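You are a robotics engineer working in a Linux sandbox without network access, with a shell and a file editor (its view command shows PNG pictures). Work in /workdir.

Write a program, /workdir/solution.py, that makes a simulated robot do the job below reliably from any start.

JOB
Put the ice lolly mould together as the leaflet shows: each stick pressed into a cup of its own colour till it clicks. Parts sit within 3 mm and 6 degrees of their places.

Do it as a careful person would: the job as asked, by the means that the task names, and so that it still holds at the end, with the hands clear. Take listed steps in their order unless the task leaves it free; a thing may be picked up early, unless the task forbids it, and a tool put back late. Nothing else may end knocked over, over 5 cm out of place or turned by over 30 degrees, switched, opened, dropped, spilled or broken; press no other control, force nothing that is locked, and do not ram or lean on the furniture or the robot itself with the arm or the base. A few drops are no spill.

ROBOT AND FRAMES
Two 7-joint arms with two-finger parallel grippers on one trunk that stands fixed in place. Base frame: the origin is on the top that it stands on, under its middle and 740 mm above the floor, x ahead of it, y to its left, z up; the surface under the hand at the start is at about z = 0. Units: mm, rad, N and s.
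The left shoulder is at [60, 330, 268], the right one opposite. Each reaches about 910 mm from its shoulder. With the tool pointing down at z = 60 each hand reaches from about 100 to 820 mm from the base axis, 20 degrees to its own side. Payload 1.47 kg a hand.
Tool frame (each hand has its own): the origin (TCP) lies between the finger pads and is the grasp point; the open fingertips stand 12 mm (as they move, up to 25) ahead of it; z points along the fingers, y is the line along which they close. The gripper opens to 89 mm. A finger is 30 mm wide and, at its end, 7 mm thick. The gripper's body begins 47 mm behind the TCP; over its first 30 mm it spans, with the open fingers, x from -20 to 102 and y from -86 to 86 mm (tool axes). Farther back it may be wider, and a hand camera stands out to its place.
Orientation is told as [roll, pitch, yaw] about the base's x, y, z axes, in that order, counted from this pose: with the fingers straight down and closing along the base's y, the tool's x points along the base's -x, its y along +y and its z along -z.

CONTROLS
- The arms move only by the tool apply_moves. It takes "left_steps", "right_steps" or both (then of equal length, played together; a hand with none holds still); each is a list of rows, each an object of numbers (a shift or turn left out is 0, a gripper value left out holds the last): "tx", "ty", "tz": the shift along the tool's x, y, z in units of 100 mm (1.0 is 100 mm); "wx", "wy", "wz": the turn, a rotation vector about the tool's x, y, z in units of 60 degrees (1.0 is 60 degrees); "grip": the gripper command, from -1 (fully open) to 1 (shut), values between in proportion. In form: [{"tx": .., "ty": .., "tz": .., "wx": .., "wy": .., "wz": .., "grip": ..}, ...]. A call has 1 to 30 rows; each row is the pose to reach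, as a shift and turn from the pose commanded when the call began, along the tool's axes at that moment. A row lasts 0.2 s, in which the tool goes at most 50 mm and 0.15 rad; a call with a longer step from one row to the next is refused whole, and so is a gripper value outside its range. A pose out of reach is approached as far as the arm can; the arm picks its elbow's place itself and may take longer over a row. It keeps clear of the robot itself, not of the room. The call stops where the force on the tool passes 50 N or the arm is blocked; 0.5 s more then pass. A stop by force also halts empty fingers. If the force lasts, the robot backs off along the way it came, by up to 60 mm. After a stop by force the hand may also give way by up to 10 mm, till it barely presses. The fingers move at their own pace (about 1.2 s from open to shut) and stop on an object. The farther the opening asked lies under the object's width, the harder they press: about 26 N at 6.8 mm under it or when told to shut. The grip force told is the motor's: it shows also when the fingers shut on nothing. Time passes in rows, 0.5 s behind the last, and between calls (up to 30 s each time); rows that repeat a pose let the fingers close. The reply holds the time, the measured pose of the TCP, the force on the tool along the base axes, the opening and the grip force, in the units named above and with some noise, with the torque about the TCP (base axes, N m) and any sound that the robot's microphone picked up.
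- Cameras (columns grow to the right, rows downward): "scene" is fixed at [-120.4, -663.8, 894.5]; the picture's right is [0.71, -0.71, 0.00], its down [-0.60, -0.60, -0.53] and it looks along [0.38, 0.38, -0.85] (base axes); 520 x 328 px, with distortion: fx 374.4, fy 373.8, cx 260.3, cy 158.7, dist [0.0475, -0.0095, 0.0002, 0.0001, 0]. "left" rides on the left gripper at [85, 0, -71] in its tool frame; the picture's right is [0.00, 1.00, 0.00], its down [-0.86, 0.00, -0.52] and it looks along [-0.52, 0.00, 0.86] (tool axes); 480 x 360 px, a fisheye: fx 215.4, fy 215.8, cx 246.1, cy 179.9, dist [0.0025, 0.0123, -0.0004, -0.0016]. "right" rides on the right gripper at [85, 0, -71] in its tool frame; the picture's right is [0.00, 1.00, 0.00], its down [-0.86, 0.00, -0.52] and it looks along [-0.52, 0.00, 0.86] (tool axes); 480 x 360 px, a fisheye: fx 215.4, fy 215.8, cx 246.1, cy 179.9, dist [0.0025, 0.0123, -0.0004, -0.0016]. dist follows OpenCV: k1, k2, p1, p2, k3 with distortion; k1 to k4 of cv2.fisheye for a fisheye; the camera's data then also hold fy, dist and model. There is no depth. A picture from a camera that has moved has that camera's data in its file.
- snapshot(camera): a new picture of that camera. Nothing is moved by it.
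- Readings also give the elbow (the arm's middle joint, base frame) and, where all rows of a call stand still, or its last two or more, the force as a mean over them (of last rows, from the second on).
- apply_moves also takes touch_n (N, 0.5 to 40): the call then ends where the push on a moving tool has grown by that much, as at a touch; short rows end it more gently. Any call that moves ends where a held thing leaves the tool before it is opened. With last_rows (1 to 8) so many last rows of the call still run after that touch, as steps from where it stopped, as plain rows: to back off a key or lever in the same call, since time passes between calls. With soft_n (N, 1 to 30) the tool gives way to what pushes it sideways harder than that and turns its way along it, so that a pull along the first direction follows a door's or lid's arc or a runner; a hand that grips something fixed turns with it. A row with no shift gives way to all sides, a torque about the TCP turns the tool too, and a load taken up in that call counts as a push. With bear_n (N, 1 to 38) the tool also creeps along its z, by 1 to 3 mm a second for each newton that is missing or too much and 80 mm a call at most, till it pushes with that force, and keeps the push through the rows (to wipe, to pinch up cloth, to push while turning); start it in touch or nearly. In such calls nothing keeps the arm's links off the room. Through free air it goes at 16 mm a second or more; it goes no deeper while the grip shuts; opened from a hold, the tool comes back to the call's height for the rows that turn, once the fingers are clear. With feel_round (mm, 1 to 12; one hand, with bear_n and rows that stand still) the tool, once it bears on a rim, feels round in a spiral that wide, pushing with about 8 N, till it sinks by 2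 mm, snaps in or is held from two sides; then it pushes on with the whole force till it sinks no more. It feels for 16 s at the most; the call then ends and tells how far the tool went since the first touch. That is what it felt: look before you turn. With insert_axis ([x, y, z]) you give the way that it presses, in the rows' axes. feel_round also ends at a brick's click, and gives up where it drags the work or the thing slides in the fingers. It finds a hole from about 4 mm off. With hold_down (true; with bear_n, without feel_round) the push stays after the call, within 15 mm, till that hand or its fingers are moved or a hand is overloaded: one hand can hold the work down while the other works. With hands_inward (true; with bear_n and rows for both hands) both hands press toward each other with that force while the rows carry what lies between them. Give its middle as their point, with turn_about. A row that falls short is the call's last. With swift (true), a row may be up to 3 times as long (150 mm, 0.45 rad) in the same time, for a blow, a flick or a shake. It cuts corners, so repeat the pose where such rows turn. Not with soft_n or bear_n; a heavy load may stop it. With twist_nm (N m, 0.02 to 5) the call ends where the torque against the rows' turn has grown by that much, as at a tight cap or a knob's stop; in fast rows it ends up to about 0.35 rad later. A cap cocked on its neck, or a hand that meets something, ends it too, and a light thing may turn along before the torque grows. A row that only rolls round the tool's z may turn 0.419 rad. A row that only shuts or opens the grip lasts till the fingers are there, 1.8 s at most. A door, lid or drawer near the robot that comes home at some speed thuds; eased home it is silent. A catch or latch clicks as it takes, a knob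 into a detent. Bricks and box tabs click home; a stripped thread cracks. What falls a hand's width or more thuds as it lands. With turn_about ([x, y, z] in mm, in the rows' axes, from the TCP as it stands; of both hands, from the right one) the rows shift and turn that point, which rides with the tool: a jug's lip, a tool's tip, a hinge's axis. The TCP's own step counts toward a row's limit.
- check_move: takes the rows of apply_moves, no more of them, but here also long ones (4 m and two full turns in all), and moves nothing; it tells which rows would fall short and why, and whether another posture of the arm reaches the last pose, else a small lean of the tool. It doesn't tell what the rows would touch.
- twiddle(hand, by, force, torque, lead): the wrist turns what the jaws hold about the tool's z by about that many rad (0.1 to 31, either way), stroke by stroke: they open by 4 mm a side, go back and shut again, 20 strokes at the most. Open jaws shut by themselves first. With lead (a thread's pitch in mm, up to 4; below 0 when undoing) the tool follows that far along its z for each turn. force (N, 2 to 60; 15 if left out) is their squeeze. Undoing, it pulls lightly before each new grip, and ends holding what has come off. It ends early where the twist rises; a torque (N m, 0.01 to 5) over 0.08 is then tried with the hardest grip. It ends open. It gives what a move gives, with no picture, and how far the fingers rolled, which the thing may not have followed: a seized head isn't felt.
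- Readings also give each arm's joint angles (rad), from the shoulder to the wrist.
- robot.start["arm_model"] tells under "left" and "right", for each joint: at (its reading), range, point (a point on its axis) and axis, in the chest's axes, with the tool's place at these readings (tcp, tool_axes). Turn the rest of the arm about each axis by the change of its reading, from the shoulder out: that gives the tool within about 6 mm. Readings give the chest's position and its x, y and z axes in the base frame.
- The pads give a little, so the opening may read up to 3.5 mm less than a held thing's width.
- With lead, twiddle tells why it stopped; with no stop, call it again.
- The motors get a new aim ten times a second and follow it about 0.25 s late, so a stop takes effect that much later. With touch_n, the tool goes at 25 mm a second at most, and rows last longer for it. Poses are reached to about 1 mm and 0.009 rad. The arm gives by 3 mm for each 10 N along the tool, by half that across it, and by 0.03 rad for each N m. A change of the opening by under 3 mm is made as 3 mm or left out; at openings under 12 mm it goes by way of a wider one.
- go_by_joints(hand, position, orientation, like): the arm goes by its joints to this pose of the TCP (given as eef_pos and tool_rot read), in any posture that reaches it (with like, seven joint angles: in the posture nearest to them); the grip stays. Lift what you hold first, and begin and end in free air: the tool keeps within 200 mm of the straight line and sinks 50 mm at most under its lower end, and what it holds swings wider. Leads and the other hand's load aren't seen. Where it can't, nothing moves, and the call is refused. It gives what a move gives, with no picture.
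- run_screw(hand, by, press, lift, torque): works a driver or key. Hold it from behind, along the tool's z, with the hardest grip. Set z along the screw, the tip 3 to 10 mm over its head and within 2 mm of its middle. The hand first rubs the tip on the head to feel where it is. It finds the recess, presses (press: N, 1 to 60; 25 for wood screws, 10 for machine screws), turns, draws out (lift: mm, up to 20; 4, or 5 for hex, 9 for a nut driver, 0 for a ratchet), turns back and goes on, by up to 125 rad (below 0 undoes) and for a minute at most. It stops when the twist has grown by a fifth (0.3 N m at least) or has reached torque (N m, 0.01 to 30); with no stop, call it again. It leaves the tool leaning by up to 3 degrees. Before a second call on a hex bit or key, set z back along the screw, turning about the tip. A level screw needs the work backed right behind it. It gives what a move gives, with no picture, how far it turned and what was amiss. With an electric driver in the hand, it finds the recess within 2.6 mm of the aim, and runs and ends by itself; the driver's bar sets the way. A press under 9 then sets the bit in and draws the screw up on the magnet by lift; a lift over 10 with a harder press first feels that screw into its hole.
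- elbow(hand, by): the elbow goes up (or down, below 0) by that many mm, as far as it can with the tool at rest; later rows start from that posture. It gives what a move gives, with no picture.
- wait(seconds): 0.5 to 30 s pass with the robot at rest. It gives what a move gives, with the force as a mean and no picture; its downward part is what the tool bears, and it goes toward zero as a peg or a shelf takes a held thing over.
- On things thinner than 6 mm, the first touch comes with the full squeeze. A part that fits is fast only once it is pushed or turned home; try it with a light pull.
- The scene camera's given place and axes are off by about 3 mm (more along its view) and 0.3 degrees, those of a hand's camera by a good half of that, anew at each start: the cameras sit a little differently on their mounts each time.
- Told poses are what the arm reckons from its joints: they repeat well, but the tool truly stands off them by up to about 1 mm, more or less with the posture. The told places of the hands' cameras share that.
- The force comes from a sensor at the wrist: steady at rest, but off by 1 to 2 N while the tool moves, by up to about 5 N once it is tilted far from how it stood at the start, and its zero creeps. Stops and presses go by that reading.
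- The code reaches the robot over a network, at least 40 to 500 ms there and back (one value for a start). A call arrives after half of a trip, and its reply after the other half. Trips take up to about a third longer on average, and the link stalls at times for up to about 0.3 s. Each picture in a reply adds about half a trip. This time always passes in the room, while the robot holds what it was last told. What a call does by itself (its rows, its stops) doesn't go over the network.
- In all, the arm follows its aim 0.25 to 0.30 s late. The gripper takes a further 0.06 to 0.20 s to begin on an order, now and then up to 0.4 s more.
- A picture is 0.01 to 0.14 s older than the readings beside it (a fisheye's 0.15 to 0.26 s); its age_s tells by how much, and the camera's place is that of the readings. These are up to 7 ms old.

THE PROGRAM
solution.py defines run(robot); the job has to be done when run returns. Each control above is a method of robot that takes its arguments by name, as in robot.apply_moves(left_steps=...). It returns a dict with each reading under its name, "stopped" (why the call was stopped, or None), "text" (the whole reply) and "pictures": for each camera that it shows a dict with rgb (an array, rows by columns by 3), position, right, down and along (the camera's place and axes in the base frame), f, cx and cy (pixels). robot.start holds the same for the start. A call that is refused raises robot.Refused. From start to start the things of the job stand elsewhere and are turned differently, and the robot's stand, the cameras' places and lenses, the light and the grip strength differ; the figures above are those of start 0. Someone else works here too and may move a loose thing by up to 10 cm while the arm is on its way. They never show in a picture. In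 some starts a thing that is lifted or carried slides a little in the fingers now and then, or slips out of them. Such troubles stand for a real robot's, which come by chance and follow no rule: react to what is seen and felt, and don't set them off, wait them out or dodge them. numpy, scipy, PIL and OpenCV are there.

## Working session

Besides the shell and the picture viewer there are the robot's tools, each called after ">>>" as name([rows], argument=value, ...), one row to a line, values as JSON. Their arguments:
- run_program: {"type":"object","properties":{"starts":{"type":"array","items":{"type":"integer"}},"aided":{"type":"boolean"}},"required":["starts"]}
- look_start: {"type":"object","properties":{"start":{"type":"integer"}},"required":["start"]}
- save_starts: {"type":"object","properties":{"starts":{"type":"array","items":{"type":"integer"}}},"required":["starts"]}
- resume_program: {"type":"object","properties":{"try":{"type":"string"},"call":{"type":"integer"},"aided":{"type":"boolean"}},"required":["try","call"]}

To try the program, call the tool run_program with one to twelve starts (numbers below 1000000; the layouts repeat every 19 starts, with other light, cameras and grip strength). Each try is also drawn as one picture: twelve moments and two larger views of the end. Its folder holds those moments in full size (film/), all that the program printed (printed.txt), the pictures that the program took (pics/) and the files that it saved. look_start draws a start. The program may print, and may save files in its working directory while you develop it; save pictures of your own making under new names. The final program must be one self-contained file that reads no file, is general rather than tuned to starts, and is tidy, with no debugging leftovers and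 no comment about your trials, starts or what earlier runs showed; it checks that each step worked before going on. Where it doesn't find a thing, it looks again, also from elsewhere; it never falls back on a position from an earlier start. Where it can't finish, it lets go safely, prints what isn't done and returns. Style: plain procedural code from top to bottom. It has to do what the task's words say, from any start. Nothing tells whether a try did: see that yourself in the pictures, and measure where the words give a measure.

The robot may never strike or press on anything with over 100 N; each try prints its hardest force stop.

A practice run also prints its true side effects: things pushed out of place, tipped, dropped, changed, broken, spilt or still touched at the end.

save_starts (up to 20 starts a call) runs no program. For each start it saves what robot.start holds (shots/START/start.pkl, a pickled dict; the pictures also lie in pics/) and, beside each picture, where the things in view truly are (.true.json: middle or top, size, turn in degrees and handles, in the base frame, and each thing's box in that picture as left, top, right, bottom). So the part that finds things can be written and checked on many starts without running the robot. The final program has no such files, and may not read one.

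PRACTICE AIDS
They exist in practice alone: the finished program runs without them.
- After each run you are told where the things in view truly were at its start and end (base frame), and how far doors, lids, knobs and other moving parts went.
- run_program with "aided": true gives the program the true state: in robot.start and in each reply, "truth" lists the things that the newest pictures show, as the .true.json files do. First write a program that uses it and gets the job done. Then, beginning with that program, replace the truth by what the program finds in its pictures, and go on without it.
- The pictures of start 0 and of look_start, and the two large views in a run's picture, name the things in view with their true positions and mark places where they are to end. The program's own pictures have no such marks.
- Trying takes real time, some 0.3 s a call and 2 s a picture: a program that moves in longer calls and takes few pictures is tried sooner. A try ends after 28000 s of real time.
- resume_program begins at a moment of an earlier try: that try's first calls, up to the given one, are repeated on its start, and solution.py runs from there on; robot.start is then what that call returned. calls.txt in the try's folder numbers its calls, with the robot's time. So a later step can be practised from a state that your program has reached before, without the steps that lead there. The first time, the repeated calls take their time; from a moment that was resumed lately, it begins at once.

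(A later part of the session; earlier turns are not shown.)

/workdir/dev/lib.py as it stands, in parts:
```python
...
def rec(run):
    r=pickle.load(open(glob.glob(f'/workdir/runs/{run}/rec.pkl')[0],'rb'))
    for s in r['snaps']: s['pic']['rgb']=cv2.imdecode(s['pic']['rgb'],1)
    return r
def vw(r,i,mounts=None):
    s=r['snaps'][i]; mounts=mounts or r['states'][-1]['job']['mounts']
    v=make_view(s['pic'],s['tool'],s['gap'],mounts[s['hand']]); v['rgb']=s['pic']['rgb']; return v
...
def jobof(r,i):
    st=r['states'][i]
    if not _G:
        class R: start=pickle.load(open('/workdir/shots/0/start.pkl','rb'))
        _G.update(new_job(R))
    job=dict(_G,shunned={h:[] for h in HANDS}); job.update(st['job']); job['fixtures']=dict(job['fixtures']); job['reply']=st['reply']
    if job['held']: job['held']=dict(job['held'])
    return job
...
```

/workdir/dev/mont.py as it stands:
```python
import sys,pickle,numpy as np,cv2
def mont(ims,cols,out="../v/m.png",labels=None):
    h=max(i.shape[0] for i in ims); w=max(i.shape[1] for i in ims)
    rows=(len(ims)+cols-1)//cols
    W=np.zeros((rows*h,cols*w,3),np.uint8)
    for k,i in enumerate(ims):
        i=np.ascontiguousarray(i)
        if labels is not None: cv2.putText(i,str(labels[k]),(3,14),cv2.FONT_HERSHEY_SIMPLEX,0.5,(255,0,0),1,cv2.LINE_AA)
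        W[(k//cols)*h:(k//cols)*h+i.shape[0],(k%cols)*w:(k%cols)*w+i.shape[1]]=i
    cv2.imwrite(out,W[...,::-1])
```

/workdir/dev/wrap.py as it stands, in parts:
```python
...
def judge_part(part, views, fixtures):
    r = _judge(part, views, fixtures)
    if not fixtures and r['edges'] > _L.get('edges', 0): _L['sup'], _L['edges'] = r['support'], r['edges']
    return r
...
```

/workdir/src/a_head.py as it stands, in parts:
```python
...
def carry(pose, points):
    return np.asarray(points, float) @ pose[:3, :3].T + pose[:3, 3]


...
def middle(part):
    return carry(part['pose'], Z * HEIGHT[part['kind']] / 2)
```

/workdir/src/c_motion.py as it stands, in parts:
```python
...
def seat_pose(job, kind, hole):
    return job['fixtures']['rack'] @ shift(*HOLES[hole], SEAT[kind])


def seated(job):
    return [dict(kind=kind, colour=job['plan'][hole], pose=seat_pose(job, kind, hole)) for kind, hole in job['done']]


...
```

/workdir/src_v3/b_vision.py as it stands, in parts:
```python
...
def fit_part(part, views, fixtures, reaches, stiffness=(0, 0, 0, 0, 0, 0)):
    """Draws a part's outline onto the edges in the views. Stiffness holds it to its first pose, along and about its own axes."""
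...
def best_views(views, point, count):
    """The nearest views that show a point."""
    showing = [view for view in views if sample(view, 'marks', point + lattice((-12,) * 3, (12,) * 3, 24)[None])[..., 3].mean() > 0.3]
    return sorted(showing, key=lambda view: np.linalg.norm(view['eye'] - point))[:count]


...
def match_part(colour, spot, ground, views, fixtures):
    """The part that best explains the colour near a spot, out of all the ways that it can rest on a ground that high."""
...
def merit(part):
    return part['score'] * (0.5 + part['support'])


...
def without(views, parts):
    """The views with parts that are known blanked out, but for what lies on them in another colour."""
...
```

```bash
cd /workdir; awk '$1>440 && $1<1000' runs/018_start26/log.txt | cut -c1-210 | grep -v "REFUSED" | head -150; cat dev/lib.py
```

```text
 441.3 c284     close_on -> True gap 23.9 off [-0.6, -0.3, 0.3]
 444.3 c287     see_held -> right pu-cup[313.0, 117.0, 133.0] t1 y95 sup0.83 sc33 ERR[0.3, -1.9, -2.7] dt1 dy0 w24 z[-0.0, -0.0, -1.0] tip[-0.4, -0.1, 57.9] gap 23.9 P48 S25
 444.3 c288   check: right hand would fall short: row 8 (row 8: joint 2, 4 at its end (1 is at the shoulder); short by 7.0 mm and 0.0 rad; another posture of the arm reaches the last pose)
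 444.3 c289   check: right hand would fall short: row 9 (row 9: joint 2, 4 at its end (1 is at the shoulder); short by 7.0 mm and 0.0 rad; another posture of the arm reaches the last pose)
 444.3 c290   check: right hand would fall short: row 11, 12, 13, 14, 15 (row 11: joint 2, 7 at its end (1 is at the shoulder); short by 22.0 mm and 0.244 rad; another posture of the arm reaches the last pose)
 444.3 c291   check: right hand would fall short: row 11, 12, 13, 14, 15, 16 (row 11: joint 2, 7 at its end (1 is at the shoulder); short by 20.0 mm and 0.349 rad; another posture of the arm reaches the last po
 450.2 c297   travel -> FAILED right [186.0, -266.0, 161.0] z[-0.0, -0.0, -1.0]
 450.2 c297   seat_held -> OUT OF REACH
 450.2 c297   hand_over w41 z[0.0, 1.0, -0.0] tip[0.0, 8.0, 31.0] S26
 462.9 c304     see_held -> right pu-cup[300.0, 71.0, 214.0] t45 y1 sup0.78 sc59 ERR[0.2, 0.4, 0.1] dt0 dy-1 w24 z[0.03, -0.01, -1.0] tip[-1.6, -0.3, 61.2] gap 23.9 P50 S27
 469.4 c308     close_on -> True gap 42.1 off [-0.0, 0.2, 0.1]
 472.5 c312     see_held -> left pu-cup[300.0, 73.0, 214.0] t45 y1 sup0.67 sc38 ERR[0.4, 1.8, -0.1] dt-0 dy-1 w41 z[0.01, -1.0, -0.01] tip[0.2, -9.0, 31.9] gap 42.1 P52 S28
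 477.3 c314   hand_over w42 z[0.0, -0.0, -1.0] tip[0.0, -6.0, 58.0] S29
 485.8 c321     see_held -> left pu-cup[301.0, 65.0, 214.0] t44 y0 sup0.73 sc48 ERR[0.8, 0.2, 0.5] dt-1 dy-1 w41 z[0.0, -1.0, -0.03] tip[-0.6, -8.1, 31.2] gap 42.1 P54 S30
 492.4 c325     close_on -> True gap 42.1 off [-0.1, -0.1, -0.2]
 495.5 c329     see_held -> right pu-cup[302.0, 66.0, 213.0] t45 y0 sup0.80 sc65 ERR[0.6, 0.9, -0.4] dt-0 dy-1 w42 z[0.0, -0.02, -1.0] tip[-0.3, 6.6, 59.0] gap 42.1 P56 S31
 502.5 c334   see_held -> right pu-cup[186.0, -265.0, 115.0] t0 y-4 sup0.96 sc60 ERR[0.9, 0.1, -0.3] dt0 dy-1 w42 z[0.0, -0.01, -1.0] tip[-0.2, 6.5, 58.6] gap 42.1 P57 S32
 507.1 c337   stop: stopped in row 6 (right hand): the force on the tool changed by as muc  [([187.4, -257.8, 90.1], [0.2, -0.1, 1.3])]
 509.1 c337   off [1.1, 1.1, -0.1] F [0.2, -0.1, 1.3]
 513.5 c340   lower_cup -> seated rack [250.0, -237.2] y-3.3 ERR[1.0, 0.8] -0.3
 513.5 c340 fill -> seated
 513.5 c340 fill cup 4 orange S33
 522.2 c346   look_closely -> right [378.0, -156.0, 23.0] views 2 P59 loose 8 or-cup[378.0, -155.0, 23.0] t83 y-34 sup0.69 sc1129 ERR[-0.6, 1.0, 0.3] dt2 dy-3 S34
 522.2 c346   pick_up right cost 17.6 w24 z[0.97, 0.0, -0.26] tip[1.6, 0.0, 70.8] spare 22 skew 0
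 534.8 c353     close_on -> True gap 23.9 off [0.4, 0.5, 0.1]
 537.6 c356     see_held -> right or-cup[378.0, -156.0, 113.0] t83 y-28 sup0.81 sc56 ERR[-0.9, 0.5, 1.5] dt2 dy3 w24 z[0.97, 0.0, -0.26] tip[1.9, 0.1, 70.2] gap 23.9 P61 S35
 537.6 c356   hand_over w41 z[0.0, -1.0, 0.0] tip[0.0, -8.0, 31.0] S36
 552.0 c364     see_held -> right or-cup[314.0, 65.0, 219.0] t79 y113 sup0.77 sc61 ERR[0.2, 0.2, 0.4] dt1 dy-0 w24 z[0.96, -0.0, -0.29] tip[2.8, 0.1, 70.5] gap 23.9 P63 S37
 558.8 c368     close_on -> True gap 42.1 off [-0.0, -0.5, -0.5]
 561.7 c372     see_held -> left or-cup[314.0, 65.0, 219.0] t78 y113 sup0.63 sc43 ERR[0.5, 0.3, 0.1] dt-0 dy0 w41 z[0.01, 1.0, -0.02] tip[0.4, 7.4, 31.2] gap 42.1 P65 S38
 566.4 c375     go_by_joints ['right'] [410.0, -640.0, 290.0] like [-0.7, -0.0, -0.0, 1.9, -0.0, 1.3, -0.7] q [-0.7, -0.0, -0.1, 1.9, -0.0, 1.3, -0.7]
 569.6 c375   hand_over w24 z[0.0, 0.0, -1.0] tip[0.0, 0.0, 61.0] S39
 581.6 c382     see_held -> left or-cup[301.0, 70.0, 214.0] t45 y180 sup0.62 sc38 ERR[-0.3, 1.8, 0.5] dt-0 dy-0 w41 z[0.0, 1.0, -0.02] tip[0.0, 7.9, 31.6] gap 42.1 P67 S40
 587.8 c386     close_on -> True gap 23.9 off [-0.1, 0.7, 0.1]
 590.6 c390     see_held -> right or-cup[300.0, 70.0, 215.0] t45 y180 sup0.72 sc49 ERR[-0.5, 0.2, 0.3] dt0 dy-0 w24 z[0.01, 0.01, -1.0] tip[0.0, 0.6, 60.4] gap 23.9 P69 S41
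 593.8 c396   INJECTED DROP [248.6, -268.6, 206.2]
 599.4 c396   fill -> DROPPED
 599.4 c396 survey 2
 608.0 c402   check: left hand would fall short: row 1, 2 (row 1: the arm would meet the robot's body; short by 55.0 mm and 0.0 rad; another posture of the arm reaches the last pose)
 608.0 c403   check: left hand would fall short: row 1, 2 (row 1: the arm would meet the robot's body; short by 55.0 mm and 0.0 rad; another posture of the arm reaches the last pose)
 608.0 c404   check: left hand would fall short: row 2, 3, 4, 5, 6, 7, 8, 9, 10, 11, 12, 13, 14, 15, 16 (row 2: the arm would meet the robot's body; short by 10.0 mm and 0.419 rad; another posture of the arm re
 608.0 c405   check: left hand would fall short: row 2, 3, 4, 5, 6, 7, 8, 9, 10, 11, 12, 13, 14, 15, 16 (row 2: the arm would meet the robot's body; short by 10.0 mm and 0.419 rad; another posture of the arm re
 610.5 c407   go_by_joints ['left'] [200.0, -70.0, 319.0] like [1.2, -0.2, -0.0, 2.0, -0.0, 1.3, -1.9] q [1.2, -0.2, 0.1, 2.0, 0.0, 1.3, -1.9]
 624.9 c416   go_by_joints ['left'] [250.0, 470.0, 280.0] like [-1.0, -0.9, 0.2, 2.6, 0.2, 1.5, 2.3] q [-1.0, -0.9, 0.2, 2.6, 0.2, 1.5, 2.3]
 643.5 c425   check_seats -> 4 P75 S42
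 643.5 c425 survey -> rack [250.2, -238.0] y-3.3 ERR[0.2, -1.0] -0.3 stand [291.4, -468.7] y82.2 ERR[-0.6, -0.7] 0.2 leaflet [438.0, -244.0] y-90.0 plan [1, 0, 2, 2, 0, 1] loose 8 unsure [] mounts [[0.9, 1.5, -
 643.5 c425 fill stick 1 orange S43
 663.3 c431   look_closely -> right [249.0, -269.0, 60.0] views 2 P77 loose 8 or-stick[249.0, -269.0, 58.0] t8 y175 sup0.73 sc491 ERR[-12.6, 122.9, 3.1] dt8 dy-87 S44
 663.3 c431   pick_up right cost 4.1 w8 z[0.0, 0.0, -1.0] tip[0.0, 0.0, 62.0] spare 22 skew 0
 663.3 c432     check: right hand would fall short: row 1, 2, 3, 4, 5, 6, 7, 8, 9, 10 (row 1: the arm would meet the robot's body; short by 9.0 mm and 0.227 rad; another posture of the arm reaches the last pose
 663.3 c433     check: right hand would fall short: row 1, 2, 3, 4, 5, 6, 7, 8, 9, 10, 11 (row 1: the arm would meet the robot's body; short by 3.0 mm and 0.227 rad; another posture of the arm reaches the last 
 663.3 c434     check: right hand would fall short: row 10 (row 10: the arm would meet the robot's body; short by 38.0 mm and 0.0 rad; another posture of the arm reaches the last pose)
 663.3 c435     check: right hand would fall short: row 11 (row 11: the arm would meet the robot's body; short by 38.0 mm and 0.0 rad; another posture of the arm reaches the last pose)
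 670.9 c437     go_by_joints ['right'] [335.0, -237.0, 280.0] like [0.7, -1.3, -0.3, 3.0, -0.3, 1.3, 0.7] q [0.9, -0.9, -0.4, 2.6, -0.4, 1.3, 0.8]
 685.0 c445     close_on -> False gap 29.9 off [-0.2, -0.7, -70.3]
 685.0 c445   pick_up -> MISSED
 685.0 c445 fill -> MISSED
 685.0 c445 fill stick 1 orange S45
 698.6 c451   look_closely -> right [249.0, -269.0, 58.0] views 2 P80 loose 8 or-stick[248.0, -270.0, 58.0] t2 y-4 sup0.68 sc486 ERR[-13.9, 122.3, 3.0] dt2 dy-86 S46
 698.6 c451   pick_up right cost 3.2 w8 z[0.0, 0.0, -1.0] tip[0.0, 0.0, 62.0] spare 22 skew 0
 698.6 c452     check: right hand would fall short: row 2, 3 (row 2: the arm would meet the robot's body; short by 23.0 mm and 0.052 rad; another posture of the arm reaches the last pose)
 698.6 c453     check: right hand would fall short: row 3 (row 3: the arm would meet the robot's body; short by 21.0 mm and 0.0 rad; another posture of the arm reaches the last pose)
 698.6 c454     check: right hand would fall short: row 1, 2, 3, 4, 5, 6, 7, 8 (row 1: the arm would meet the robot's body; short by 4.0 mm and 0.279 rad; another posture of the arm reaches the last pose)
 698.6 c455     check: right hand would fall short: row 1, 2, 3, 4, 5, 6, 7, 8 (row 1: the arm would meet the robot's body; short by 4.0 mm and 0.279 rad; another posture of the arm reaches the last pose)
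 705.2 c457     go_by_joints ['right'] [337.0, -245.0, 280.0] like [0.8, -1.1, -0.4, 2.9, -0.4, 1.4, -2.4] q [0.9, -0.7, -0.5, 2.4, -0.3, 1.4, -2.5]
 722.5 c465     close_on -> False gap 29.9 off [0.1, -0.5, -70.3]
 722.5 c465   pick_up -> MISSED
 722.5 c465 fill -> MISSED
 722.5 c465 fill stick 1 orange S47
 730.9 c468   go_by_joints ['right'] [410.0, -640.0, 290.0] like [-0.7, -0.0, 0.0, 1.9, 0.0, 1.3, 2.4] q [-0.6, -0.0, -0.1, 1.9, -0.0, 1.3, 2.4]
 737.9 c469   check: left hand would fall short: row 6, 7, 8, 9 (row 6: the arm would meet the robot's body; short by 16.0 mm and 0.0 rad; another posture of the arm reaches the last pose)
 737.9 c470   check: left hand would fall short: row 7, 8, 9, 10 (row 7: the arm would meet the robot's body; short by 16.0 mm and 0.0 rad; another posture of the arm reaches the last pose)
 737.9 c471   check: left hand would fall short: row 4, 5, 6, 7, 8, 9, 10, 11, 12, 13, 14, 15 (row 4: joint 2, 7 at its end (1 is at the shoulder); short by 19.0 mm and 0.14 rad; another posture of the arm reac
 737.9 c472   check: left hand would fall short: row 5, 6, 7, 8, 9, 10, 11, 12, 13, 14, 15, 16 (row 5: joint 2, 7 at its end (1 is at the shoulder); short by 40.0 mm and 0.262 rad; another posture of the arm re
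 740.3 c474   go_by_joints ['left'] [338.0, -232.0, 280.0] like [1.1, 0.6, 0.0, 1.4, -0.0, 1.2, -2.3] q [1.1, 0.6, 0.1, 1.1, -0.1, 1.5, -2.3]
 751.4 c480   look_closely -> left [248.0, -270.0, 58.0] views 2 P83 loose 8 or-cup[233.0, -269.0, 66.0] t87 y-53 sup0.52 sc961 ERR[-15.2, -0.3, 20.3] dt87 dy-50 S48
 751.4 c480 fill -> MOVED
 751.4 c480 fill cup 4 orange S49
 762.1 c486   look_closely -> left [233.0, -269.0, 66.0] views 2 P85 loose 8 or-stick[248.0, -267.0, 59.0] t4 y-3 sup0.68 sc580 ERR[-14.3, 125.2, 4.2] dt4 dy-85 S50
 762.1 c486 fill -> MOVED
 762.1 c486 fill stick 1 orange S51
 774.7 c492   look_closely -> left [248.0, -267.0, 59.0] views 2 P87 loose 8 or-stick[247.0, -268.0, 60.0] t6 y2 sup0.65 sc629 ERR[-14.8, 123.8, 4.5] dt6 dy-80 S52
 774.7 c492   pick_up left cost 3.9 w8 z[-0.26, 0.0, -0.97] tip[-2.6, 0.0, 62.3] spare 22 skew 0
 792.4 c500     close_on -> False gap 29.9 off [-0.2, 0.1, -69.9]
 792.4 c500   pick_up -> MISSED
 792.4 c500 fill -> MISSED
 792.4 c500 fill stick 1 orange S53
 808.7 c508   look_closely -> right [247.0, -268.0, 60.0] views 2 P90 loose 8 or-stick[248.0, -269.0, 58.0] t2 y2 sup0.69 sc464 ERR[-13.7, 123.2, 3.0] dt2 dy-80 S54
 808.7 c508   pick_up right cost 4.5 w8 z[-0.26, 0.0, -0.97] tip[-2.6, 0.0, 62.3] spare 22 skew 0
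 808.7 c509     check: right hand would fall short: row 1, 2, 3, 4, 5, 6, 7, 8, 9, 10 (row 1: the arm would meet the robot's body; short by 8.0 mm and 0.297 rad; another posture of the arm reaches the last pose
 808.7 c510     check: right hand would fall short: row 1, 2, 3, 4, 5, 6, 7, 8, 9, 10, 11 (row 1: the arm would meet the robot's body; short by 4.0 mm and 0.297 rad; another posture of the arm reaches the last 
 827.2 c519     close_on -> False gap 29.9 off [0.7, 0.3, -70.0]
 827.2 c519   pick_up -> MISSED
 827.2 c519 fill -> MISSED
 827.2 c519 fill stick 1 orange S55
 840.8 c525   look_closely -> right [248.0, -269.0, 58.0] views 2 P93 loose 8 or-stick[248.0, -269.0, 58.0] t1 y-1 sup0.68 sc499 ERR[-13.7, 122.6, 3.1] dt1 dy-83 S56
 840.8 c525   pick_up right cost 5.0 w24.5 z[0.0, -0.0, -1.0] tip[0.0, -0.0, 62.0] spare 22 skew 0
 840.8 c526     check: right hand would fall short: row 1, 2, 3, 4, 5, 6 (row 1: the arm would meet the robot's body; short by 15.0 mm and 0.192 rad; another posture of the arm reaches the last pose)
 840.8 c527     check: right hand would fall short: row 1, 2, 3, 4, 5, 6, 7 (row 1: the arm would meet the robot's body; short by 4.0 mm and 0.192 rad; another posture of the arm reaches the last pose)
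 862.5 c536     close_on -> False gap 46.0 off [-0.3, -0.6, -70.3]
 862.5 c536   pick_up -> MISSED
 862.5 c536 fill -> MISSED
 862.5 c536 fill stick 1 orange S57
 874.0 c542   look_closely -> right [248.0, -269.0, 58.0] views 2 P96 loose 8 or-stick[249.0, -269.0, 58.0] t6 y1 sup0.75 sc498 ERR[-12.9, 123.2, 3.2] dt6 dy-81 S58
 874.0 c542   pick_up right cost 5.9 w24.5 z[0.0, -0.0, -1.0] tip[0.0, -0.0, 62.0] spare 22 skew 0
 874.0 c543     check: right hand would fall short: row 5, 6, 7 (row 5: joint 2, 7 at its end (1 is at the shoulder); short by 9.0 mm and 0.14 rad; another posture of the arm reaches the last pose)
 874.0 c544     check: right hand would fall short: row 5, 6, 7, 8 (row 5: joint 2, 7 at its end (1 is at the shoulder); short by 3.0 mm and 0.192 rad; another posture of the arm reaches the last pose)
 891.6 c551     close_on -> False gap 46.0 off [-0.2, -0.4, -70.8]
 891.6 c551   pick_up -> MISSED
 891.6 c551 fill -> MISSED
 891.6 c551 fill stick 1 orange S59
 903.1 c557   look_closely -> right [249.0, -269.0, 58.0] views 2 P99 loose 8 or-stick[250.0, -269.0, 59.0] t9 y174 sup0.75 sc575 ERR[-12.2, 122.7, 3.7] dt9 dy-88 S60
 903.1 c557   pick_up right cost 6.1 w8 z[0.0, 0.0, -1.0] tip[0.0, 0.0, 62.0] spare 22 skew 0
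 903.1 c558     check: right hand would fall short: row 1, 2, 3, 4, 5, 6, 7, 8, 9, 10 (row 1: the arm would meet the robot's body; short by 9.0 mm and 0.244 rad; another posture of the arm reaches the last pose
 903.1 c559     check: right hand would fall short: row 1, 2, 3, 4, 5, 6, 7, 8, 9, 10, 11 (row 1: the arm would meet the robot's body; short by 4.0 mm and 0.244 rad; another posture of the arm reaches the last 
 903.1 c560     check: right hand would fall short: row 10 (row 10: the arm would meet the robot's body; short by 42.0 mm and 0.0 rad; another posture of the arm reaches the last pose)
 903.1 c561     check: right hand would fall short: row 11 (row 11: the arm would meet the robot's body; short by 41.0 mm and 0.0 rad; another posture of the arm reaches the last pose)
 910.4 c563     go_by_joints ['right'] [334.0, -235.0, 280.0] like [0.7, -1.4, -0.3, 3.0, -0.3, 1.3, 0.8] q [0.8, -0.9, -0.3, 2.6, -0.3, 1.3, 0.8]
 924.1 c571     close_on -> False gap 29.9 off [-0.3, 0.3, -70.4]
 924.1 c571   pick_up -> MISSED
 924.1 c571 fill -> MISSED
 924.1 c571 fill cup 5 green S61
 930.4 c574   go_by_joints ['right'] [410.0, -640.0, 290.0] like [-0.7, -0.0, -0.0, 1.9, -0.0, 1.3, -0.7] q [-0.7, -0.0, -0.1, 1.9, -0.0, 1.3, -0.7]
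 939.8 c580   look_closely -> left [314.0, -46.0, 46.0] views 2 P102 loose 8 gr-cup[315.0, -45.0, 42.0] t2 y106 sup0.85 sc1303 ERR[-0.3, 0.4, -3.6] dt2 dy1 S62
 939.8 c580   pick_up left cost 0.6 w24 z[0.0, 0.0, -1.0] tip[0.0, 0.0, 58.0] spare 22 skew 0
 950.1 c586     close_on -> True gap 23.9 off [0.2, -0.4, 0.4]
 953.0 c589     see_held -> left gr-cup[316.0, -43.0, 134.0] t1 y105 sup0.84 sc46 ERR[0.7, -0.2, -1.1] dt1 dy0 w24 z[0.01, -0.0, -1.0] tip[0.1, 0.4, 56.6] gap 23.9 P104 S63
 957.3 c592   see_held -> left gr-cup[312.0, -273.0, 117.0] t0 y177 sup0.77 sc39 ERR[1.1, 0.3, -1.1] dt-1 dy0 w24 z[0.01, -0.0, -1.0] tip[0.2, 0.2, 56.9] gap 23.9 P105 S64
 961.6 c595   stop: stopped in row 5 (left hand): the force on the tool changed by as much  [([310.2, -273.1, 88.5], [0.4, -0.1, 0.7])]
 963.6 c595   off [-0.1, -0.3, -1.3] F [0.4, -0.1, 0.7]
 967.9 c598   lower_cup -> seated rack [250.3, -237.0] y-3.3 ERR[0.3, 0.0] -0.3
 967.9 c598 fill -> seated
 967.9 c598 fill cup 4 orange S65
 967.9 c598 fill -> NOT FOUND
 967.9 c598 survey 3
 985.2 c611   go_by_joints ['left'] [250.0, 470.0, 280.0] like [-1.0, -0.9, 0.2, 2.6, 0.2, 1.5, 2.3] q [-1.0, -0.9, 0.2, 2.6, 0.2, 1.5, 2.3]
import pickle,glob,time,sys
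exec(''.join(open(f).read() for f in sorted(glob.glob('/workdir/src/[a-d]_*.py'))))
def load(run): return pickle.load(open((glob.glob(f'/workdir/runs/{run}/log.pkl')+glob.glob(f'/workdir/runs/{run}*/log.pkl'))[0],'rb'))
def tool_of(st,h):
    T=np.eye(4); T[:3,:3]=Rotation.from_euler('xyz',st[h+'_tool_rot']).as_matrix(); T=T@DOWN; T[:3,3]=st[h+'_eef_pos']; return T
def views_of(L):
    out=[]
    for l in L:
        v=make_view(l['pic'],tool_of(l['state'],l['cam']),l['state'][l['cam']+'_finger_gap'],np.eye(4)); v['tag']=l['tag']; v['cam']=l['cam']; v['rgb']=l['pic']['rgb']; out.append(v)
    return out
def truth_of(L):
    T={}
    for l in L:
        for t in l['truth']:
            if 'centre' in t: T[(t['name'],tuple(t['centre']))]=t
    return list(T.values())
def yaw_of(p): return np.degrees(np.arctan2(p[1,0],p[0,0]))
def w180(a): return (a+90)%180-90
def draw(view,parts,fix={},s=2):
    im=cv2.resize(view['rgb'],None,fx=s,fy=s,interpolation=cv2.INTER_CUBIC)
    def dots(P,c):
        for u,v in (project(view,P)+.5)*s-.5:
            if 0<=u<im.shape[1]-1 and 0<=v<im.shape[0]-1: im[int(round(v)),int(round(u))]=c
    for p in parts:
        try: dots(part_outline(view,p)[0],(0,255,255))
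        except Exception as e: pass
    for n,e in (('rack',RACK_EDGES),('stand',STAND_EDGES)):
        if n in fix: dots(fixture_outline(view,fix[n],e)[0],(255,0,0))
    return im
from mont import mont
def rec(run):
    r=pickle.load(open(glob.glob(f'/workdir/runs/{run}/rec.pkl')[0],'rb'))
    for s in r['snaps']: s['pic']['rgb']=cv2.imdecode(s['pic']['rgb'],1)
    return r
def vw(r,i,mounts=None):
    s=r['snaps'][i]; mounts=mounts or r['states'][-1]['job']['mounts']
    v=make_view(s['pic'],s['tool'],s['gap'],mounts[s['hand']]); v['rgb']=s['pic']['rgb']; return v
def zoom(view,c,parts=(),size=130,px=450,fix={}):
    c=np.array(c,float); ax,P=window(view,c,px,size/px)
    view=dict(view); im=np.ascontiguousarray(sample(view,'rgb',P)); fr=sample(view,'marks',P)[...,3]
    im[(cv2.dilate(fr,np.ones((3,3)))>0.02)&(fr<=0.02)]=(255,0,0)
    for p in parts:
        pts,n=part_outline(view,p); o,tr=find_edges(view,pts,n,2.5,p['colour'])
        for q,t in zip(flatten(view,c,ax,pts)*px/size+px/2,tr): cv2.circle(im,(int(q[0]),int(q[1])),1,(0,255,255) if t>.5 else (255,0,255),-1)
    return im[::-1,::-1]
_G={}
def jobof(r,i):
    st=r['states'][i]
    if not _G:
        class R: start=pickle.load(open('/workdir/shots/0/start.pkl','rb'))
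        _G.update(new_job(R))
    job=dict(_G,shunned={h:[] for h in HANDS}); job.update(st['job']); job['fixtures']=dict(job['fixtures']); job['reply']=st['reply']
    if job['held']: job['held']=dict(job['held'])
    return job
def heldpart(job):
    h=job['held']; return dict(h['part'],pose=tool(job,h['hand'])@inverse(h['grasp']['pose']))
```

```bash
cd /workdir; cat src/b_vision.py
```

```text
# ---------------------------------------------------------------- pictures

def project(view, points):
    """Pixels of points in a fisheye picture."""
    local = (points - view['eye']) @ view['axes']
    side = np.hypot(local[..., 0], local[..., 1]) + 1e-9
    angle = np.arctan2(side, local[..., 2])
    k, square = view['dist'], angle * angle
    scale = angle * (1 + square * (k[0] + square * (k[1] + square * (k[2] + square * k[3])))) / side
    return (local[..., :2] * scale[..., None] * view['focal'] + view['centre']).astype(np.float32)


def sample(view, layer, points):
    """A layer of a view at a two-dimensional array of points."""
    return cv2.remap(view[layer], project(view, points), None, cv2.INTER_LINEAR)


def make_view(picture, tool, gap, mount):
    """Prepares a picture. 'marks' tells how orange, green and purple a pixel is, and whether it shows the table's things."""
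    camera = np.eye(4)
    camera[:3] = np.array([picture['right'], picture['down'], picture['along'], picture['position']], float).T
    camera = camera @ mount
    view = dict(eye=camera[:3, 3], axes=camera[:3, :3], dist=picture['dist'],
                focal=np.array([picture['f'], picture['fy']]), centre=np.array([picture['cx'], picture['cy']]))
    image = cv2.GaussianBlur(picture['rgb'].astype(np.float32), (0, 0), 0.6)
    rows, columns = np.indices(image.shape[:2])
    free = (np.hypot(columns - picture['cx'], rows - picture['cy']) < 1.05 * picture['f']).astype(np.uint8)
    for low, high in gripper_boxes(gap, gap)[:6]:
        for side in (1, -1):
            pixels = project(view, carry(tool, lattice(low - 1, high + 1, 12) * (1, side, 1)))
            cv2.fillConvexPoly(free, cv2.convexHull(pixels).round().astype(np.int32), 0)
    logs = np.log(image + 10)
    red, yellow = logs[..., 0] - logs[..., 1], logs[..., 1] - logs[..., 2]
    warmth = red + 0.5 * yellow
    table = (free > 0) & (yellow > 0.12) & (yellow < 0.65) & (red > 0) & (red < 0.45) & (image[..., 1] > 60)
    table_warmth = np.percentile(warmth[table], 85) if table.sum() > 5000 else 0.45
    table_red = np.median((red - 0.62 * yellow)[table]) if table.sum() > 5000 else 0.0
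    shiny = 0.7 * ramp(red - 0.62 * yellow - max(table_red, 0), 0.04, 0.11) * ramp(yellow, 0.04, 0.12)
    orange = np.maximum(ramp(warmth - table_warmth, 0.12, 0.45) * ramp(red, 0, 0.1) * ramp(yellow, -0.1, 0.05), shiny)
    green = ramp(np.minimum(0.35 * yellow - red, 0.25 - 2 * red), 0.08, 0.4) * ramp(yellow, -0.05, 0.1)
    purple = ramp(np.minimum(red - yellow, 4 * red), 0.08, 0.35) * ramp(-yellow, -0.02, 0.1)
    pale = (free > 0) & (np.abs(red) < 0.15) & (np.abs(yellow) < 0.2) & (image[..., 1] > 110)
    tint = cv2.GaussianBlur(red - yellow, (0, 0), 0.8) - (np.median((red - yellow)[pale]) if pale.sum() > 2000 else -0.02)
    green = np.maximum(green, GLARE * pale * ramp(-tint, 0.03, 0.08) * ramp(-red, -0.02, 0.01))
    purple = np.maximum(purple, GLARE * pale * ramp(tint, 0.035, 0.08) * ramp(-yellow, -0.03, 0.01))
    lit = ramp(image.max(2), 10, 22)
    view['marks'] = np.dstack([orange, green, purple, lit]).astype(np.float32) * free[..., None]
    view['clutter'] = (ramp(-red, 0.1, 0.25) * ramp(-yellow, 0.1, 0.25) * free).astype(np.float32)
    view['image'] = image
    return view


def bare(marks):
    """How surely marks show something that is no part."""
    return marks[..., 3] * (1 - ramp(marks[..., :3].max(-1), 0.3, 0.9))


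def in_sight(view, points, fixtures):
    """Which points are not hidden behind the rack, the stand or the leaflet."""
    seen = np.ones(points.shape[:-1], bool)
    for name, pose in fixtures.items():
        back = inverse(pose)
        eye = carry(back, view['eye'])
        rays = carry(back, points) - eye + 1e-9
        for low, high in BOXES[name][:2]:
            a, b = (low - eye) / rays, (high - eye) / rays
            enter, leave = np.minimum(a, b).max(-1), np.maximum(a, b).min(-1)
            seen &= ~((enter < leave) & (enter > 0) & (enter < (np.inf if name == 'leaflet' else 1)))
    return seen


def evidence(view, colour, points, fixtures):
    """Above 0 where the colour shows, below 0 where the background does, and 0 where the view can't tell."""
    marks = sample(view, 'marks', points)
    own = marks[..., colour]
    other = ramp(marks[..., :3].sum(-1) - own, 0.2, 0.9)
    return (1.8 * own - 0.8) * marks[..., 3] * (1 - other) * in_sight(view, points, fixtures)


def facing(view, centre):
    """Axes of the plane through a point that faces the camera."""
    ahead = unit(centre - view['eye'])
    right = unit(np.cross(view['axes'][:, 1], ahead))
    return np.array([right, np.cross(ahead, right), ahead])


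def flatten(view, centre, axes, points):
    local = (points - view['eye']) @ axes.T
    return (local[..., :2] / local[..., 2:] * np.linalg.norm(centre - view['eye'])).astype(np.float32)


def silhouette(flat_pieces, size, step):
    mask = np.zeros((size, size), np.uint8)
    for flat in flat_pieces:
        corners = (cv2.convexHull(flat) / step + (size - 1) / 2) * 16
        cv2.fillConvexPoly(mask, corners.round().astype(np.int32), 1, cv2.LINE_8, 4)
    return mask


def window(view, centre, size, step):
    axes = facing(view, centre)
    line = (np.arange(size) - (size - 1) / 2) * step
    return axes, centre + line[None, :, None] * axes[0] + line[:, None, None] * axes[1]


def part_outline(view, part):
    """Points on a part's outline as a view sees it, and the way out at each."""
    centre, pieces = middle(part), carry(part['pose'], PIECES[part['kind']])
    axes = facing(view, centre)
    flat = flatten(view, centre, axes, pieces)
    starts, ends = [], []
    for corners, pixels in zip(pieces, flat):
        ring = corners[cv2.convexHull(pixels, returnPoints=False)[:, 0]]
        starts.append(ring)
        ends.append(np.roll(ring, -1, 0))
    starts, spans = np.vstack(starts), np.vstack(ends) - np.vstack(starts)
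    across = np.cross(spans, unit(starts - view['eye']))
    lengths = np.linalg.norm(across, axis=1)
    run = np.cumsum(lengths)
    places = np.arange(1.0, run[-1], 2.0)
    edge = np.searchsorted(run, places)
    points = starts[edge] + spans[edge] * (1 - (run[edge] - places) / lengths[edge])[:, None]
    normals = unit(across[edge])
    beside = (flatten(view, centre, axes, points + 1.3 * normals) * 2 + 159.5).round().astype(int).clip(0, 319)
    outer = silhouette(flat, 320, 0.5)[beside[:, 1], beside[:, 0]] == 0
    return points[outer], normals[outer]


def fixture_outline(view, pose, edges):
    """Those edges of a level top that hide what lies behind them, and the way out at each."""
    points, out = carry(pose, edges[:, :3]), edges[:, 3:] @ pose[:3, :3].T
    rays = unit(points - view['eye'])
    clean = np.sum(out * rays, 1) > -0.12
    return points[clean], unit(np.cross(np.cross(Z, out), rays) * -1)[clean]


def find_edges(view, points, normals, reach, colour=None):
    """How far along each normal the picture has an edge, of a colour or of any kind, and how far that can be trusted."""
    step = max(np.linalg.norm(points.mean(0) - view['eye']) / view['focal'][0] / 2, reach / 14)
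    offsets = np.arange(-int(reach / step) - 5, int(reach / step) + 6) * step
    probes = points[:, None] + offsets[:, None] * normals[:, None]
    image, marks = sample(view, 'image', probes), sample(view, 'marks', probes)
    inner, outer = marks[:, :-8], marks[:, 8:]
    offsets, rows = offsets[4:-4], np.arange(len(points))
    if colour is None:
        slope = np.linalg.norm(image[:, 5:-3] - image[:, 3:-5], axis=2)
        trust = bare(inner) * bare(outer) * slope / (slope + 15)
    else:
        own = marks[..., colour]
        trust = (own[:, 1:-7] + own[:, 2:-6] + own[:, 3:-5] - own[:, 5:-3] - own[:, 6:-2] - own[:, 7:-1]) / 3
    trust *= outer[..., 3]
    best = (trust * np.exp(-0.5 * (offsets / reach) ** 2))[:, 1:-1].argmax(1) + 1
    trust = trust[rows, best]
    if colour is not None:
        hues = image - image.mean(2, keepdims=True)
        slope = np.sum((hues[:, 5:-3] - hues[:, 3:-5]) * unit(hues[rows, best + 7] - hues[rows, best + 1])[:, None], 2)
    for _ in range(2):
        best = (best + np.argmax([slope[rows, best + d] for d in (-1, 0, 1)], 0) - 1).clip(1, len(offsets) - 2)
    before, peak, after = (slope[rows, best + d] for d in (-1, 0, 1))
    fine = np.clip(0.5 * (after - before) / np.maximum(2 * peak - before - after, 1e-3), -0.6, 0.6)
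    return offsets[best] + fine * step, ramp(trust, 0.15, 0.45)


def fit_part(part, views, fixtures, reaches, stiffness=(0, 0, 0, 0, 0, 0)):
    """Draws a part's outline onto the edges in the views. Stiffness holds it to its first pose, along and about its own axes."""
    part = dict(part)
    first, half = part['pose'], shift(z=HEIGHT[part['kind']] / 2)
    hold = np.array(stiffness) * (1, 1, 1, 900, 900, 900)
    for reach in reaches:
        frame = part['pose'] @ half
        gone = inverse(frame) @ first @ half
        matrix = np.diag(hold + (0.3, 0.3, 0.3, 150, 150, 150))
        pull = hold * np.r_[gone[:3, 3], Rotation.from_matrix(gone[:3, :3]).as_rotvec()]
        for view in views:
            points, normals = part_outline(view, part)
            offsets, trust = find_edges(view, points, normals, reach, part['colour'])
            weights = trust * in_sight(view, points, fixtures) / (1 + (offsets / (0.35 * reach)) ** 2)
            weights *= min(1.0, (200 / np.linalg.norm(frame[:3, 3] - view['eye'])) ** 2)
            rows = np.c_[normals @ frame[:3, :3], np.cross(points - frame[:3, 3], normals) @ frame[:3, :3]]
            matrix += (rows.T * weights) @ rows
            pull += rows.T @ (weights * offsets)
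        change = np.linalg.solve(matrix, pull)
        part['pose'] = frame @ shift(*change[:3]) @ turn(change[3:]) @ inverse(half)
    return part


def judge_part(part, views, fixtures):
    """Notes how much of its colour a part explains (score) and what share of its outline lies on edges (support)."""
    score, found, wanted = 0.0, 0.0, 1e-6
    for view in views:
        centre = middle(part)
        axes, points = window(view, centre, 76, 1.5)
        mask = silhouette(flatten(view, centre, axes, carry(part['pose'], PIECES[part['kind']])), 76, 1.5) > 0
        score += 2.25 * evidence(view, part['colour'], points[mask][None], fixtures).sum()
        points, normals = part_outline(view, part)
        offsets, trust = find_edges(view, points, normals, 2.5, part['colour'])
        told = np.abs(evidence(view, part['colour'], (points - normals)[None], fixtures)[0]) > 0.1
        found += np.sum(told * trust * np.exp(-0.5 * (offsets / 1.2) ** 2))
        wanted += told.sum()
    return dict(part, score=score / len(views), support=found / wanted, edges=found / len(views))


def best_views(views, point, count):
    """The nearest views that show a point."""
    showing = [view for view in views if sample(view, 'marks', point + lattice((-12,) * 3, (12,) * 3, 24)[None])[..., 3].mean() > 0.3]
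    return sorted(showing, key=lambda view: np.linalg.norm(view['eye'] - point))[:count]


def is_over(fixtures, name, point):
    return name in fixtures and (np.abs(carry(inverse(fixtures[name]), point)[:2]) < (105, 67)).all()


def match_part(colour, spot, ground, views, fixtures):
    """The part that best explains the colour near a spot, out of all the ways that it can rest on a ground that high."""
    centre = np.r_[spot[:2], ground + 35]
    views = best_views(views, centre, 4)
    if not views:
        return None
    line = np.arange(-30, 31, 2.0)
    moves = np.stack(np.meshgrid(line, line, [0.0]), -1).reshape(-1, 3)
    crops = []
    for view in views:
        axes, points = window(view, centre, 104, 2.0)
        cells = (flatten(view, centre, axes, centre + moves) / 2 + 20).round().astype(int).clip(0, 40)
        crops.append((view, axes, evidence(view, colour, points, fixtures).astype(np.float32), cells))
    guesses = []
    for kind in PIECES:
        for axis, tilt, height in RESTS[kind]:
            rest = turn(axis, np.radians(tilt)) @ shift(z=-HEIGHT[kind] / 2)
            ring = []
            for yaw in np.radians(np.arange(0, 360 if tilt else 180, 15)):
                pose = shift(*centre[:2], height + (ground if tilt else ground / 3)) @ turn(Z, yaw) @ rest
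                pieces, total = carry(pose, PIECES[kind]), 0
                for view, axes, crop, cells in crops:
                    mask = silhouette(flatten(view, centre, axes, pieces), 64, 2.0).astype(np.float32)
                    total = total + cv2.matchTemplate(crop, mask, cv2.TM_CCORR)[cells[:, 1], cells[:, 0]]
                ring.append((total.max(), dict(kind=kind, colour=colour, pose=shift(*moves[total.argmax()]) @ pose)))
            guesses += [g for i, g in enumerate(ring) if g[0] >= max(ring[i - 1][0], ring[(i + 1) % len(ring)][0])]
    guesses.sort(key=lambda guess: -guess[0])
    fits = [judge_part(fit_part(part, views, fixtures, (7, 5, 4, 3, 3), (0, 0, 0, 0.3, 0.3, 0.3)), views, fixtures)
            for total, part in guesses[:7] if total > 0.6 * guesses[0][0]]
    fits = [part for part in fits if -9 < carry(part['pose'], PIECES[part['kind']])[..., 2].min() < ground + 40
            and is_possible(part, fixtures)]
    if not fits:
        return None
    return judge_part(fit_part(max(fits, key=merit), views, fixtures, (3, 2, 2)), views, fixtures)


def merit(part):
    return part['score'] * (0.5 + part['support'])


def is_possible(part, fixtures):
    """Whether a part could be where it seems to be, and not in the stand's rails."""
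    if 'stand' not in fixtures:
        return True
    body = SKIN[part['kind']][(SKIN[part['kind']][:, 2] > 48) | (part['kind'] == 'cup')]
    local = np.abs(carry(inverse(fixtures['stand']) @ part['pose'], body) - (0, 0, 25))
    return np.mean((local[:, 0] < 96) & (np.abs(local[:, 1] - 40) < 7) & (local[:, 2] < 26)) < 0.04


def is_sound(part):
    return part is not None and part['support'] > 0.45 and part['score'] > 200


def without(views, parts):
    """The views with parts that are known blanked out, but for what lies on them in another colour."""
    views = [dict(view, marks=view['marks'].copy()) for view in views]
    for view in views:
        for part in parts:
            if (middle(part) - view['eye']) @ view['axes'][:, 2] > 30:
                mask = np.zeros(view['marks'].shape[:2], np.uint8)
                for pixels in project(view, carry(part['pose'], PIECES[part['kind']])):
                    ring = cv2.convexHull(pixels).round().astype(np.int32)
                    cv2.fillConvexPoly(mask, ring, 1)
                    cv2.polylines(mask, [ring], True, 1, 2)
                marks = view['marks'][mask > 0]
                marks[:, part['colour']] = 0
                view['marks'][mask > 0] = marks * (marks[:, :3].max(1, keepdims=True) > 0.8)
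    return views


def find_parts(views, fixtures, known, area):
    """All parts that the views show within an area, but for the known ones, and the coloured spots left unexplained."""
    views = without(views, known)
    (x0, x1), (y0, y1) = area
    grid = np.stack(np.meshgrid(np.arange(x0, x1, 5.0), np.arange(y0, y1, 5.0), (12, 24, 38, 52, 66, 80, 96)), -1)
    points = grid.reshape(len(grid), -1, 3)
    looks = []
    for view in views:
        rays = points - view['eye']
        steep = np.hypot(rays[..., 0], rays[..., 1]) < -1.3 * rays[..., 2]
        looks.append((project(view, points), steep & in_sight(view, points, fixtures)))
    parts, unsure, tried = [], [], np.zeros(grid.shape[:2] + (3,), bool)
    for _ in range(30):
        votes, voters = 0, 0.7
        for view, (pixels, usable) in zip(views, looks):
            marks = cv2.remap(view['marks'], pixels, None, cv2.INTER_LINEAR) * usable[..., None]
            votes = votes + marks[..., :3]
            voters = voters + marks[..., 3:] - 0.8 * (marks[..., :3].sum(-1, keepdims=True) - marks[..., :3]) * marks[..., 3:]
        solid = ramp(votes / np.maximum(voters, 0.7), 0.45, 0.7).reshape(grid.shape)
        heat = cv2.GaussianBlur(solid.sum(2).astype(np.float32), (0, 0), 2.0) * ~tried
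        row, column, colour = np.unravel_index(heat.argmax(), heat.shape)
        if heat.max() < 0.15:
            break
        spot = grid[row, column, 0]
        matches = []
        for ground in (52, 78, 0) if is_over(fixtures, 'rack', spot) else (0, 52) if is_over(fixtures, 'stand', spot) else (0,):
            if all(part['support'] < 0.6 for part in matches):
                matches += filter(is_sound, [match_part(int(colour), spot, ground, views, fixtures)])
        if matches:
            parts.append(max(matches, key=merit))
            views = without(views, parts[-1:])
        else:
            unsure.append((colour, spot))
            tried[..., colour] |= np.linalg.norm(grid[:, :, 0] - spot, axis=-1) < 30
    return parts, unsure


def fit_fixture(pose, edges, views, reaches, riders=()):
    """Draws a level top's edges, and the parts that ride in it, onto the edges in the views.

    Gives its pose and the share of the edges that was found, with most weight on the worse of its two directions.
    """
    for reach in reaches:
        matrix, pull, found, wanted = np.diag([0.1, 0.1, 100.0]), np.zeros(3), np.zeros(2), np.full(2, 4.0)
        for view in views:
            outlines = [(*fixture_outline(view, pose, edges), None)]
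            for part in riders:
                points, normals = part_outline(view, dict(part, pose=pose @ part['pose']))
                shown = (points[:, 2] > edges[0, 2] - 0.5) & (np.arange(len(points)) % 2 == 0)
                outlines.append((points[shown], normals[shown], part['colour']))
            for points, normals, colour in outlines:
                offsets, trust = find_edges(view, points, normals, reach, colour)
                weights = trust / (1 + (offsets / (0.3 * reach)) ** 2) * (200 / np.linalg.norm(points - view['eye'], axis=1)) ** 2
                rows = np.c_[normals[:, :2], np.cross(points - pose[:3, 3], normals)[:, 2]]
                matrix += (rows.T * weights) @ rows
                pull += rows.T @ (weights * offsets)
                inner, outer = sample(view, 'marks', np.array([points - 2 * normals, points + 2 * normals]))
                if colour is None:
                    told = bare(inner) * bare(outer)
                else:
                    told = np.maximum(bare(inner), inner[:, colour]) * outer[:, 3] * (1 - outer[:, colour])
                ways = unit(normals @ pose[:3, :2]) ** 2
                found += (told * trust * np.exp(-0.5 * offsets ** 2)) @ ways
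                wanted += told @ ways
        change = np.linalg.solve(matrix, pull)
        pose = shift(*change[:2]) @ pose @ turn(Z, change[2])
    return pose, (found.sum() / wanted.sum() + (found / wanted).min()) / 2


def fit_mount(pose, views):
    """How a camera truly sits on its hand, from views of the rack. Gives the correction and the rack's pose."""
    mount = np.zeros(6)
    doubt = np.array([2, 2, 2, 0.004, 0.004, 0.004, 100, 100, 1])
    for reach in (4, 3, 3, 2, 2, 2):
        matrix, pull = np.diag(9 / doubt ** 2), np.r_[-9 * mount / doubt[:6] ** 2, 0, 0, 0]
        for view in views:
            view = remount(view, shift(*mount[:3]) @ turn(mount[3:]))
            points, normals = fixture_outline(view, pose, RACK_EDGES)
            offsets, trust = find_edges(view, points, normals, reach)
            rays = points - view['eye']
            weights = trust / (1 + (offsets / (0.3 * reach)) ** 2) * (200 / np.linalg.norm(rays, axis=1)) ** 2
            rows = np.c_[-normals @ view['axes'], -np.cross(rays, normals) @ view['axes'],
                         normals[:, :2], np.cross(points - pose[:3, 3], normals)[:, 2]]
            matrix += (rows.T * weights) @ rows
            pull += rows.T @ (weights * offsets)
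        change = np.linalg.solve(matrix, pull)
        mount += change[:6]
        pose = shift(*change[6:8]) @ pose @ turn(Z, change[8])
    return shift(*mount[:3]) @ turn(mount[3:]), pose


def remount(view, mount):
    return dict(view, eye=view['eye'] + view['axes'] @ mount[:3, 3], axes=view['axes'] @ mount[:3, :3])


def edge_field(views, grid):
    """The edges that the views agree on in a level grid, as vectors of twice their direction."""
    field, voters = 0, 0.6
    for view in views:
        image, marks = sample(view, 'image', grid), sample(view, 'marks', grid)
        slopes = cv2.Sobel(image, -1, 1, 0) + 1j * cv2.Sobel(image, -1, 0, 1)
        square = np.sum(slopes ** 2, 2)
        near = np.linalg.norm(grid - view['eye'], axis=-1) < 1.7 * (view['eye'][2] - grid[..., 2])
        usable = near * cv2.erode(bare(marks), np.ones((3, 3)))
        field = field + usable * square / (np.abs(square) + 80 ** 2)
        voters = voters + usable
    field = field / voters
    return cv2.GaussianBlur(np.dstack([field.real, field.imag]).astype(np.float32), (0, 0), 1.0)


def find_fixture(edges, views, area, heading=0.0, riders=()):
    """Searches an area for the rack or the stand, turned up to a quarter either way from a heading."""
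    (x0, x1), (y0, y1) = area
    yaws, scores = heading + np.radians(np.arange(-90, 90, 3)), 0
    for height in np.unique(edges[:, 2]):
        grid = np.stack(np.meshgrid(np.arange(x0 - 140, x1 + 141, 2.0), np.arange(y0 - 140, y1 + 141, 2.0), height), -1)[:, :, 0]
        field, level, matches = edge_field(views, grid), edges[edges[:, 2] == height], []
        for yaw in yaws:
            cells = (carry(turn(Z, yaw), level[:, :3]) / 2 + 70).round().astype(int)
            double = 2 * (yaw + np.arctan2(level[:, 4], level[:, 3]))
            template = np.zeros((141, 141, 2), np.float32)
            template[cells[:, 1], cells[:, 0]] = np.c_[np.cos(double), np.sin(double)]
            matches.append(cv2.matchTemplate(field, template, cv2.TM_CCORR))
        scores = scores + np.array(matches)
    fits = []
    for _ in range(10):
        i, row, column = np.unravel_index(scores.argmax(), scores.shape)
        scores[np.arange(i - 2, i + 3) % len(yaws), max(row - 3, 0):row + 4, max(column - 3, 0):column + 4] = -np.inf
        pose = shift(x0 + 2 * column, y0 + 2 * row) @ turn(Z, yaws[i])
        fits.append(fit_fixture(pose, edges, best_views(views, carry(pose, edges[0, 2] * Z), 3) or views, (5, 3, 2), riders))
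    return max(fits, key=lambda fit: fit[1])


def find_clutter(views, area):
    """Points round things that are none of the job's, as far as their bluish colour tells them from the table."""
    (x0, x1), (y0, y1) = area
    grid = np.stack(np.meshgrid(np.arange(x0, x1, 10.0), np.arange(y0, y1, 10.0), [20.0]), -1)[:, :, 0]
    share = sum(sample(view, 'clutter', grid) for view in views) / (0.5 + sum(sample(view, 'marks', grid)[..., 3] for view in views))
    ground = grid[cv2.morphologyEx(share, cv2.MORPH_OPEN, np.ones((4, 4))) > 0.4]
    return np.vstack([ground + Z * height for height in (0, 30, 60, 85)])


def read_leaflet(views):
    """Finds the leaflet by its plan from above. Gives its pose, the plan's colours (back row first, left to right) and a score."""
    patches = np.array([(126 + 43 * i, 64.5 + 22.5 * j, 0) for j in (1, -1) for i in (-1, 0, 1)])
    inside = (patches[:, None] + [(x, y, 0) for x in (-11, 11) for y in (-6, 6)]).reshape(-1, 3)
    between = np.array([(126 + 21.5 * i, 64.5 + 22.5 * j, 0) for i in range(-3, 4) for j in range(-2, 3) if i % 2 or j % 2 == 0])
    places = np.stack(np.meshgrid(np.arange(330, 620, 4.0), np.arange(-380, 120, 4.0), [0.0]), -1)[:, :, 0]
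    best = (-1.0, None, None)
    for yaw in np.radians(np.arange(-115, -64, 5)):
        lean = turn(Z, yaw) @ turn(X, np.radians(60))
        points = places.reshape(-1, 1, 3).astype(np.float32) + carry(lean, np.vstack([inside, between]))
        marks = sum(sample(view, 'marks', points) for view in views)
        shares = marks[..., :3] / (marks[..., 3:] + 0.5)
        colours = shares[:, :len(inside)].reshape(-1, 6, 4, 3).mean(2)
        scores = (colours.max(2).mean(1) + colours.max(2).min(1)) / 2 - 2 * shares[:, len(inside):].sum(2).mean(1)
        i = scores.argmax()
        if scores[i] > best[0]:
            best = (scores[i], shift(*places.reshape(-1, 3)[i]) @ lean, colours[i].argmax(1).tolist())
    return best[1], best[2], best[0]
```

```bash
cd /workdir/dev; cat > t50.py <<'E'
from lib import *
r=rec('018_start26')
for S,Ps in ((42,range(70,76)),(44,(76,77)),(46,(79,80)),(48,(82,83)),(50,(84,85)),(54,(89,90))):
    job=jobof(r,S); views=[vw(r,i) for i in Ps]
    views=without(views,seated(job))
    spot=carry(job['fixtures']['rack'],(0,-32,0))
    print(S)
    for g in (52,78,0):
        m=match_part(0,spot,g,views,job['fixtures'])
        if m: print('  ',g,m['kind'],middle(m).round(),round(m['score']),round(m['support'],2),round(merit(m)))
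    vs=best_views(views,spot+35*Z,4)
    p=dict(kind='cup',colour=0,pose=seat_pose(job,'cup',4))
    for q in (p,fit_part(p,vs,job['fixtures'],(3,2,2),(3,)*6)):
        m=judge_part(q,vs,job['fixtures'])
        print('   seat',m['kind'],middle(m).round(),round(m['score']),round(m['support'],2),round(merit(m)))
E
python t50.py
```

```text
42
   52 stick [ 249. -269.   60.] 475 0.54 494
   78 stick [ 252. -265.   72.] 201 0.17 135
   0 cup [ 248. -271.   44.] 26 0.85 35
   seat cup [ 248. -270.   45.] 32 0.78 41
   seat cup [ 248. -270.   45.] 34 0.79 43
44
   52 stick [ 250. -269.   58.] 510 0.72 622
   78 stick [ 252. -264.   76.] 626 0.47 610
   0 cup [ 256. -272.   16.] 0 0.0 0
   seat cup [ 248. -270.   45.] 0 0.85 0
   seat cup [ 248. -270.   45.] 0 0.9 0
46
   52 stick [ 248. -269.   58.] 480 0.68 567
   78 stick [ 248. -269.   91.] 427 0.25 320
   0 cup [ 236. -265.   16.] 0 0.0 0
   seat cup [ 248. -269.   45.] 0 0.86 0
   seat cup [ 248. -270.   45.] 0 0.92 0
48
   52 cup [ 232. -269.   68.] 977 0.54 1018
   78 stick [ 248. -267.   59.] 631 0.68 747
   0 cup [ 251. -273.   16.] 0 0.0 0
   seat cup [ 249. -269.   45.] 0 0.88 0
   seat cup [ 249. -269.   45.] 0 0.88 0
50
   52 cup [ 231. -270.   65.] 898 0.49 886
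   78 cup [ 248. -269.   64.] 660 0.23 483
   0 cup [ 227. -257.   16.] 0 0.0 0
   seat cup [ 249. -269.   45.] 0 0.84 0
   seat cup [ 248. -269.   45.] 0 0.89 0
54
   52 stick [ 249. -269.   58.] 467 0.7 563
   78 stick [ 251. -264.   75.] 651 0.44 616
   0 cup [ 266. -269.   24.] 0 0.0 0
   seat cup [ 248. -269.   45.] 0 0.81 0
   seat cup [ 248. -269.   45.] 0 0.88 0
```

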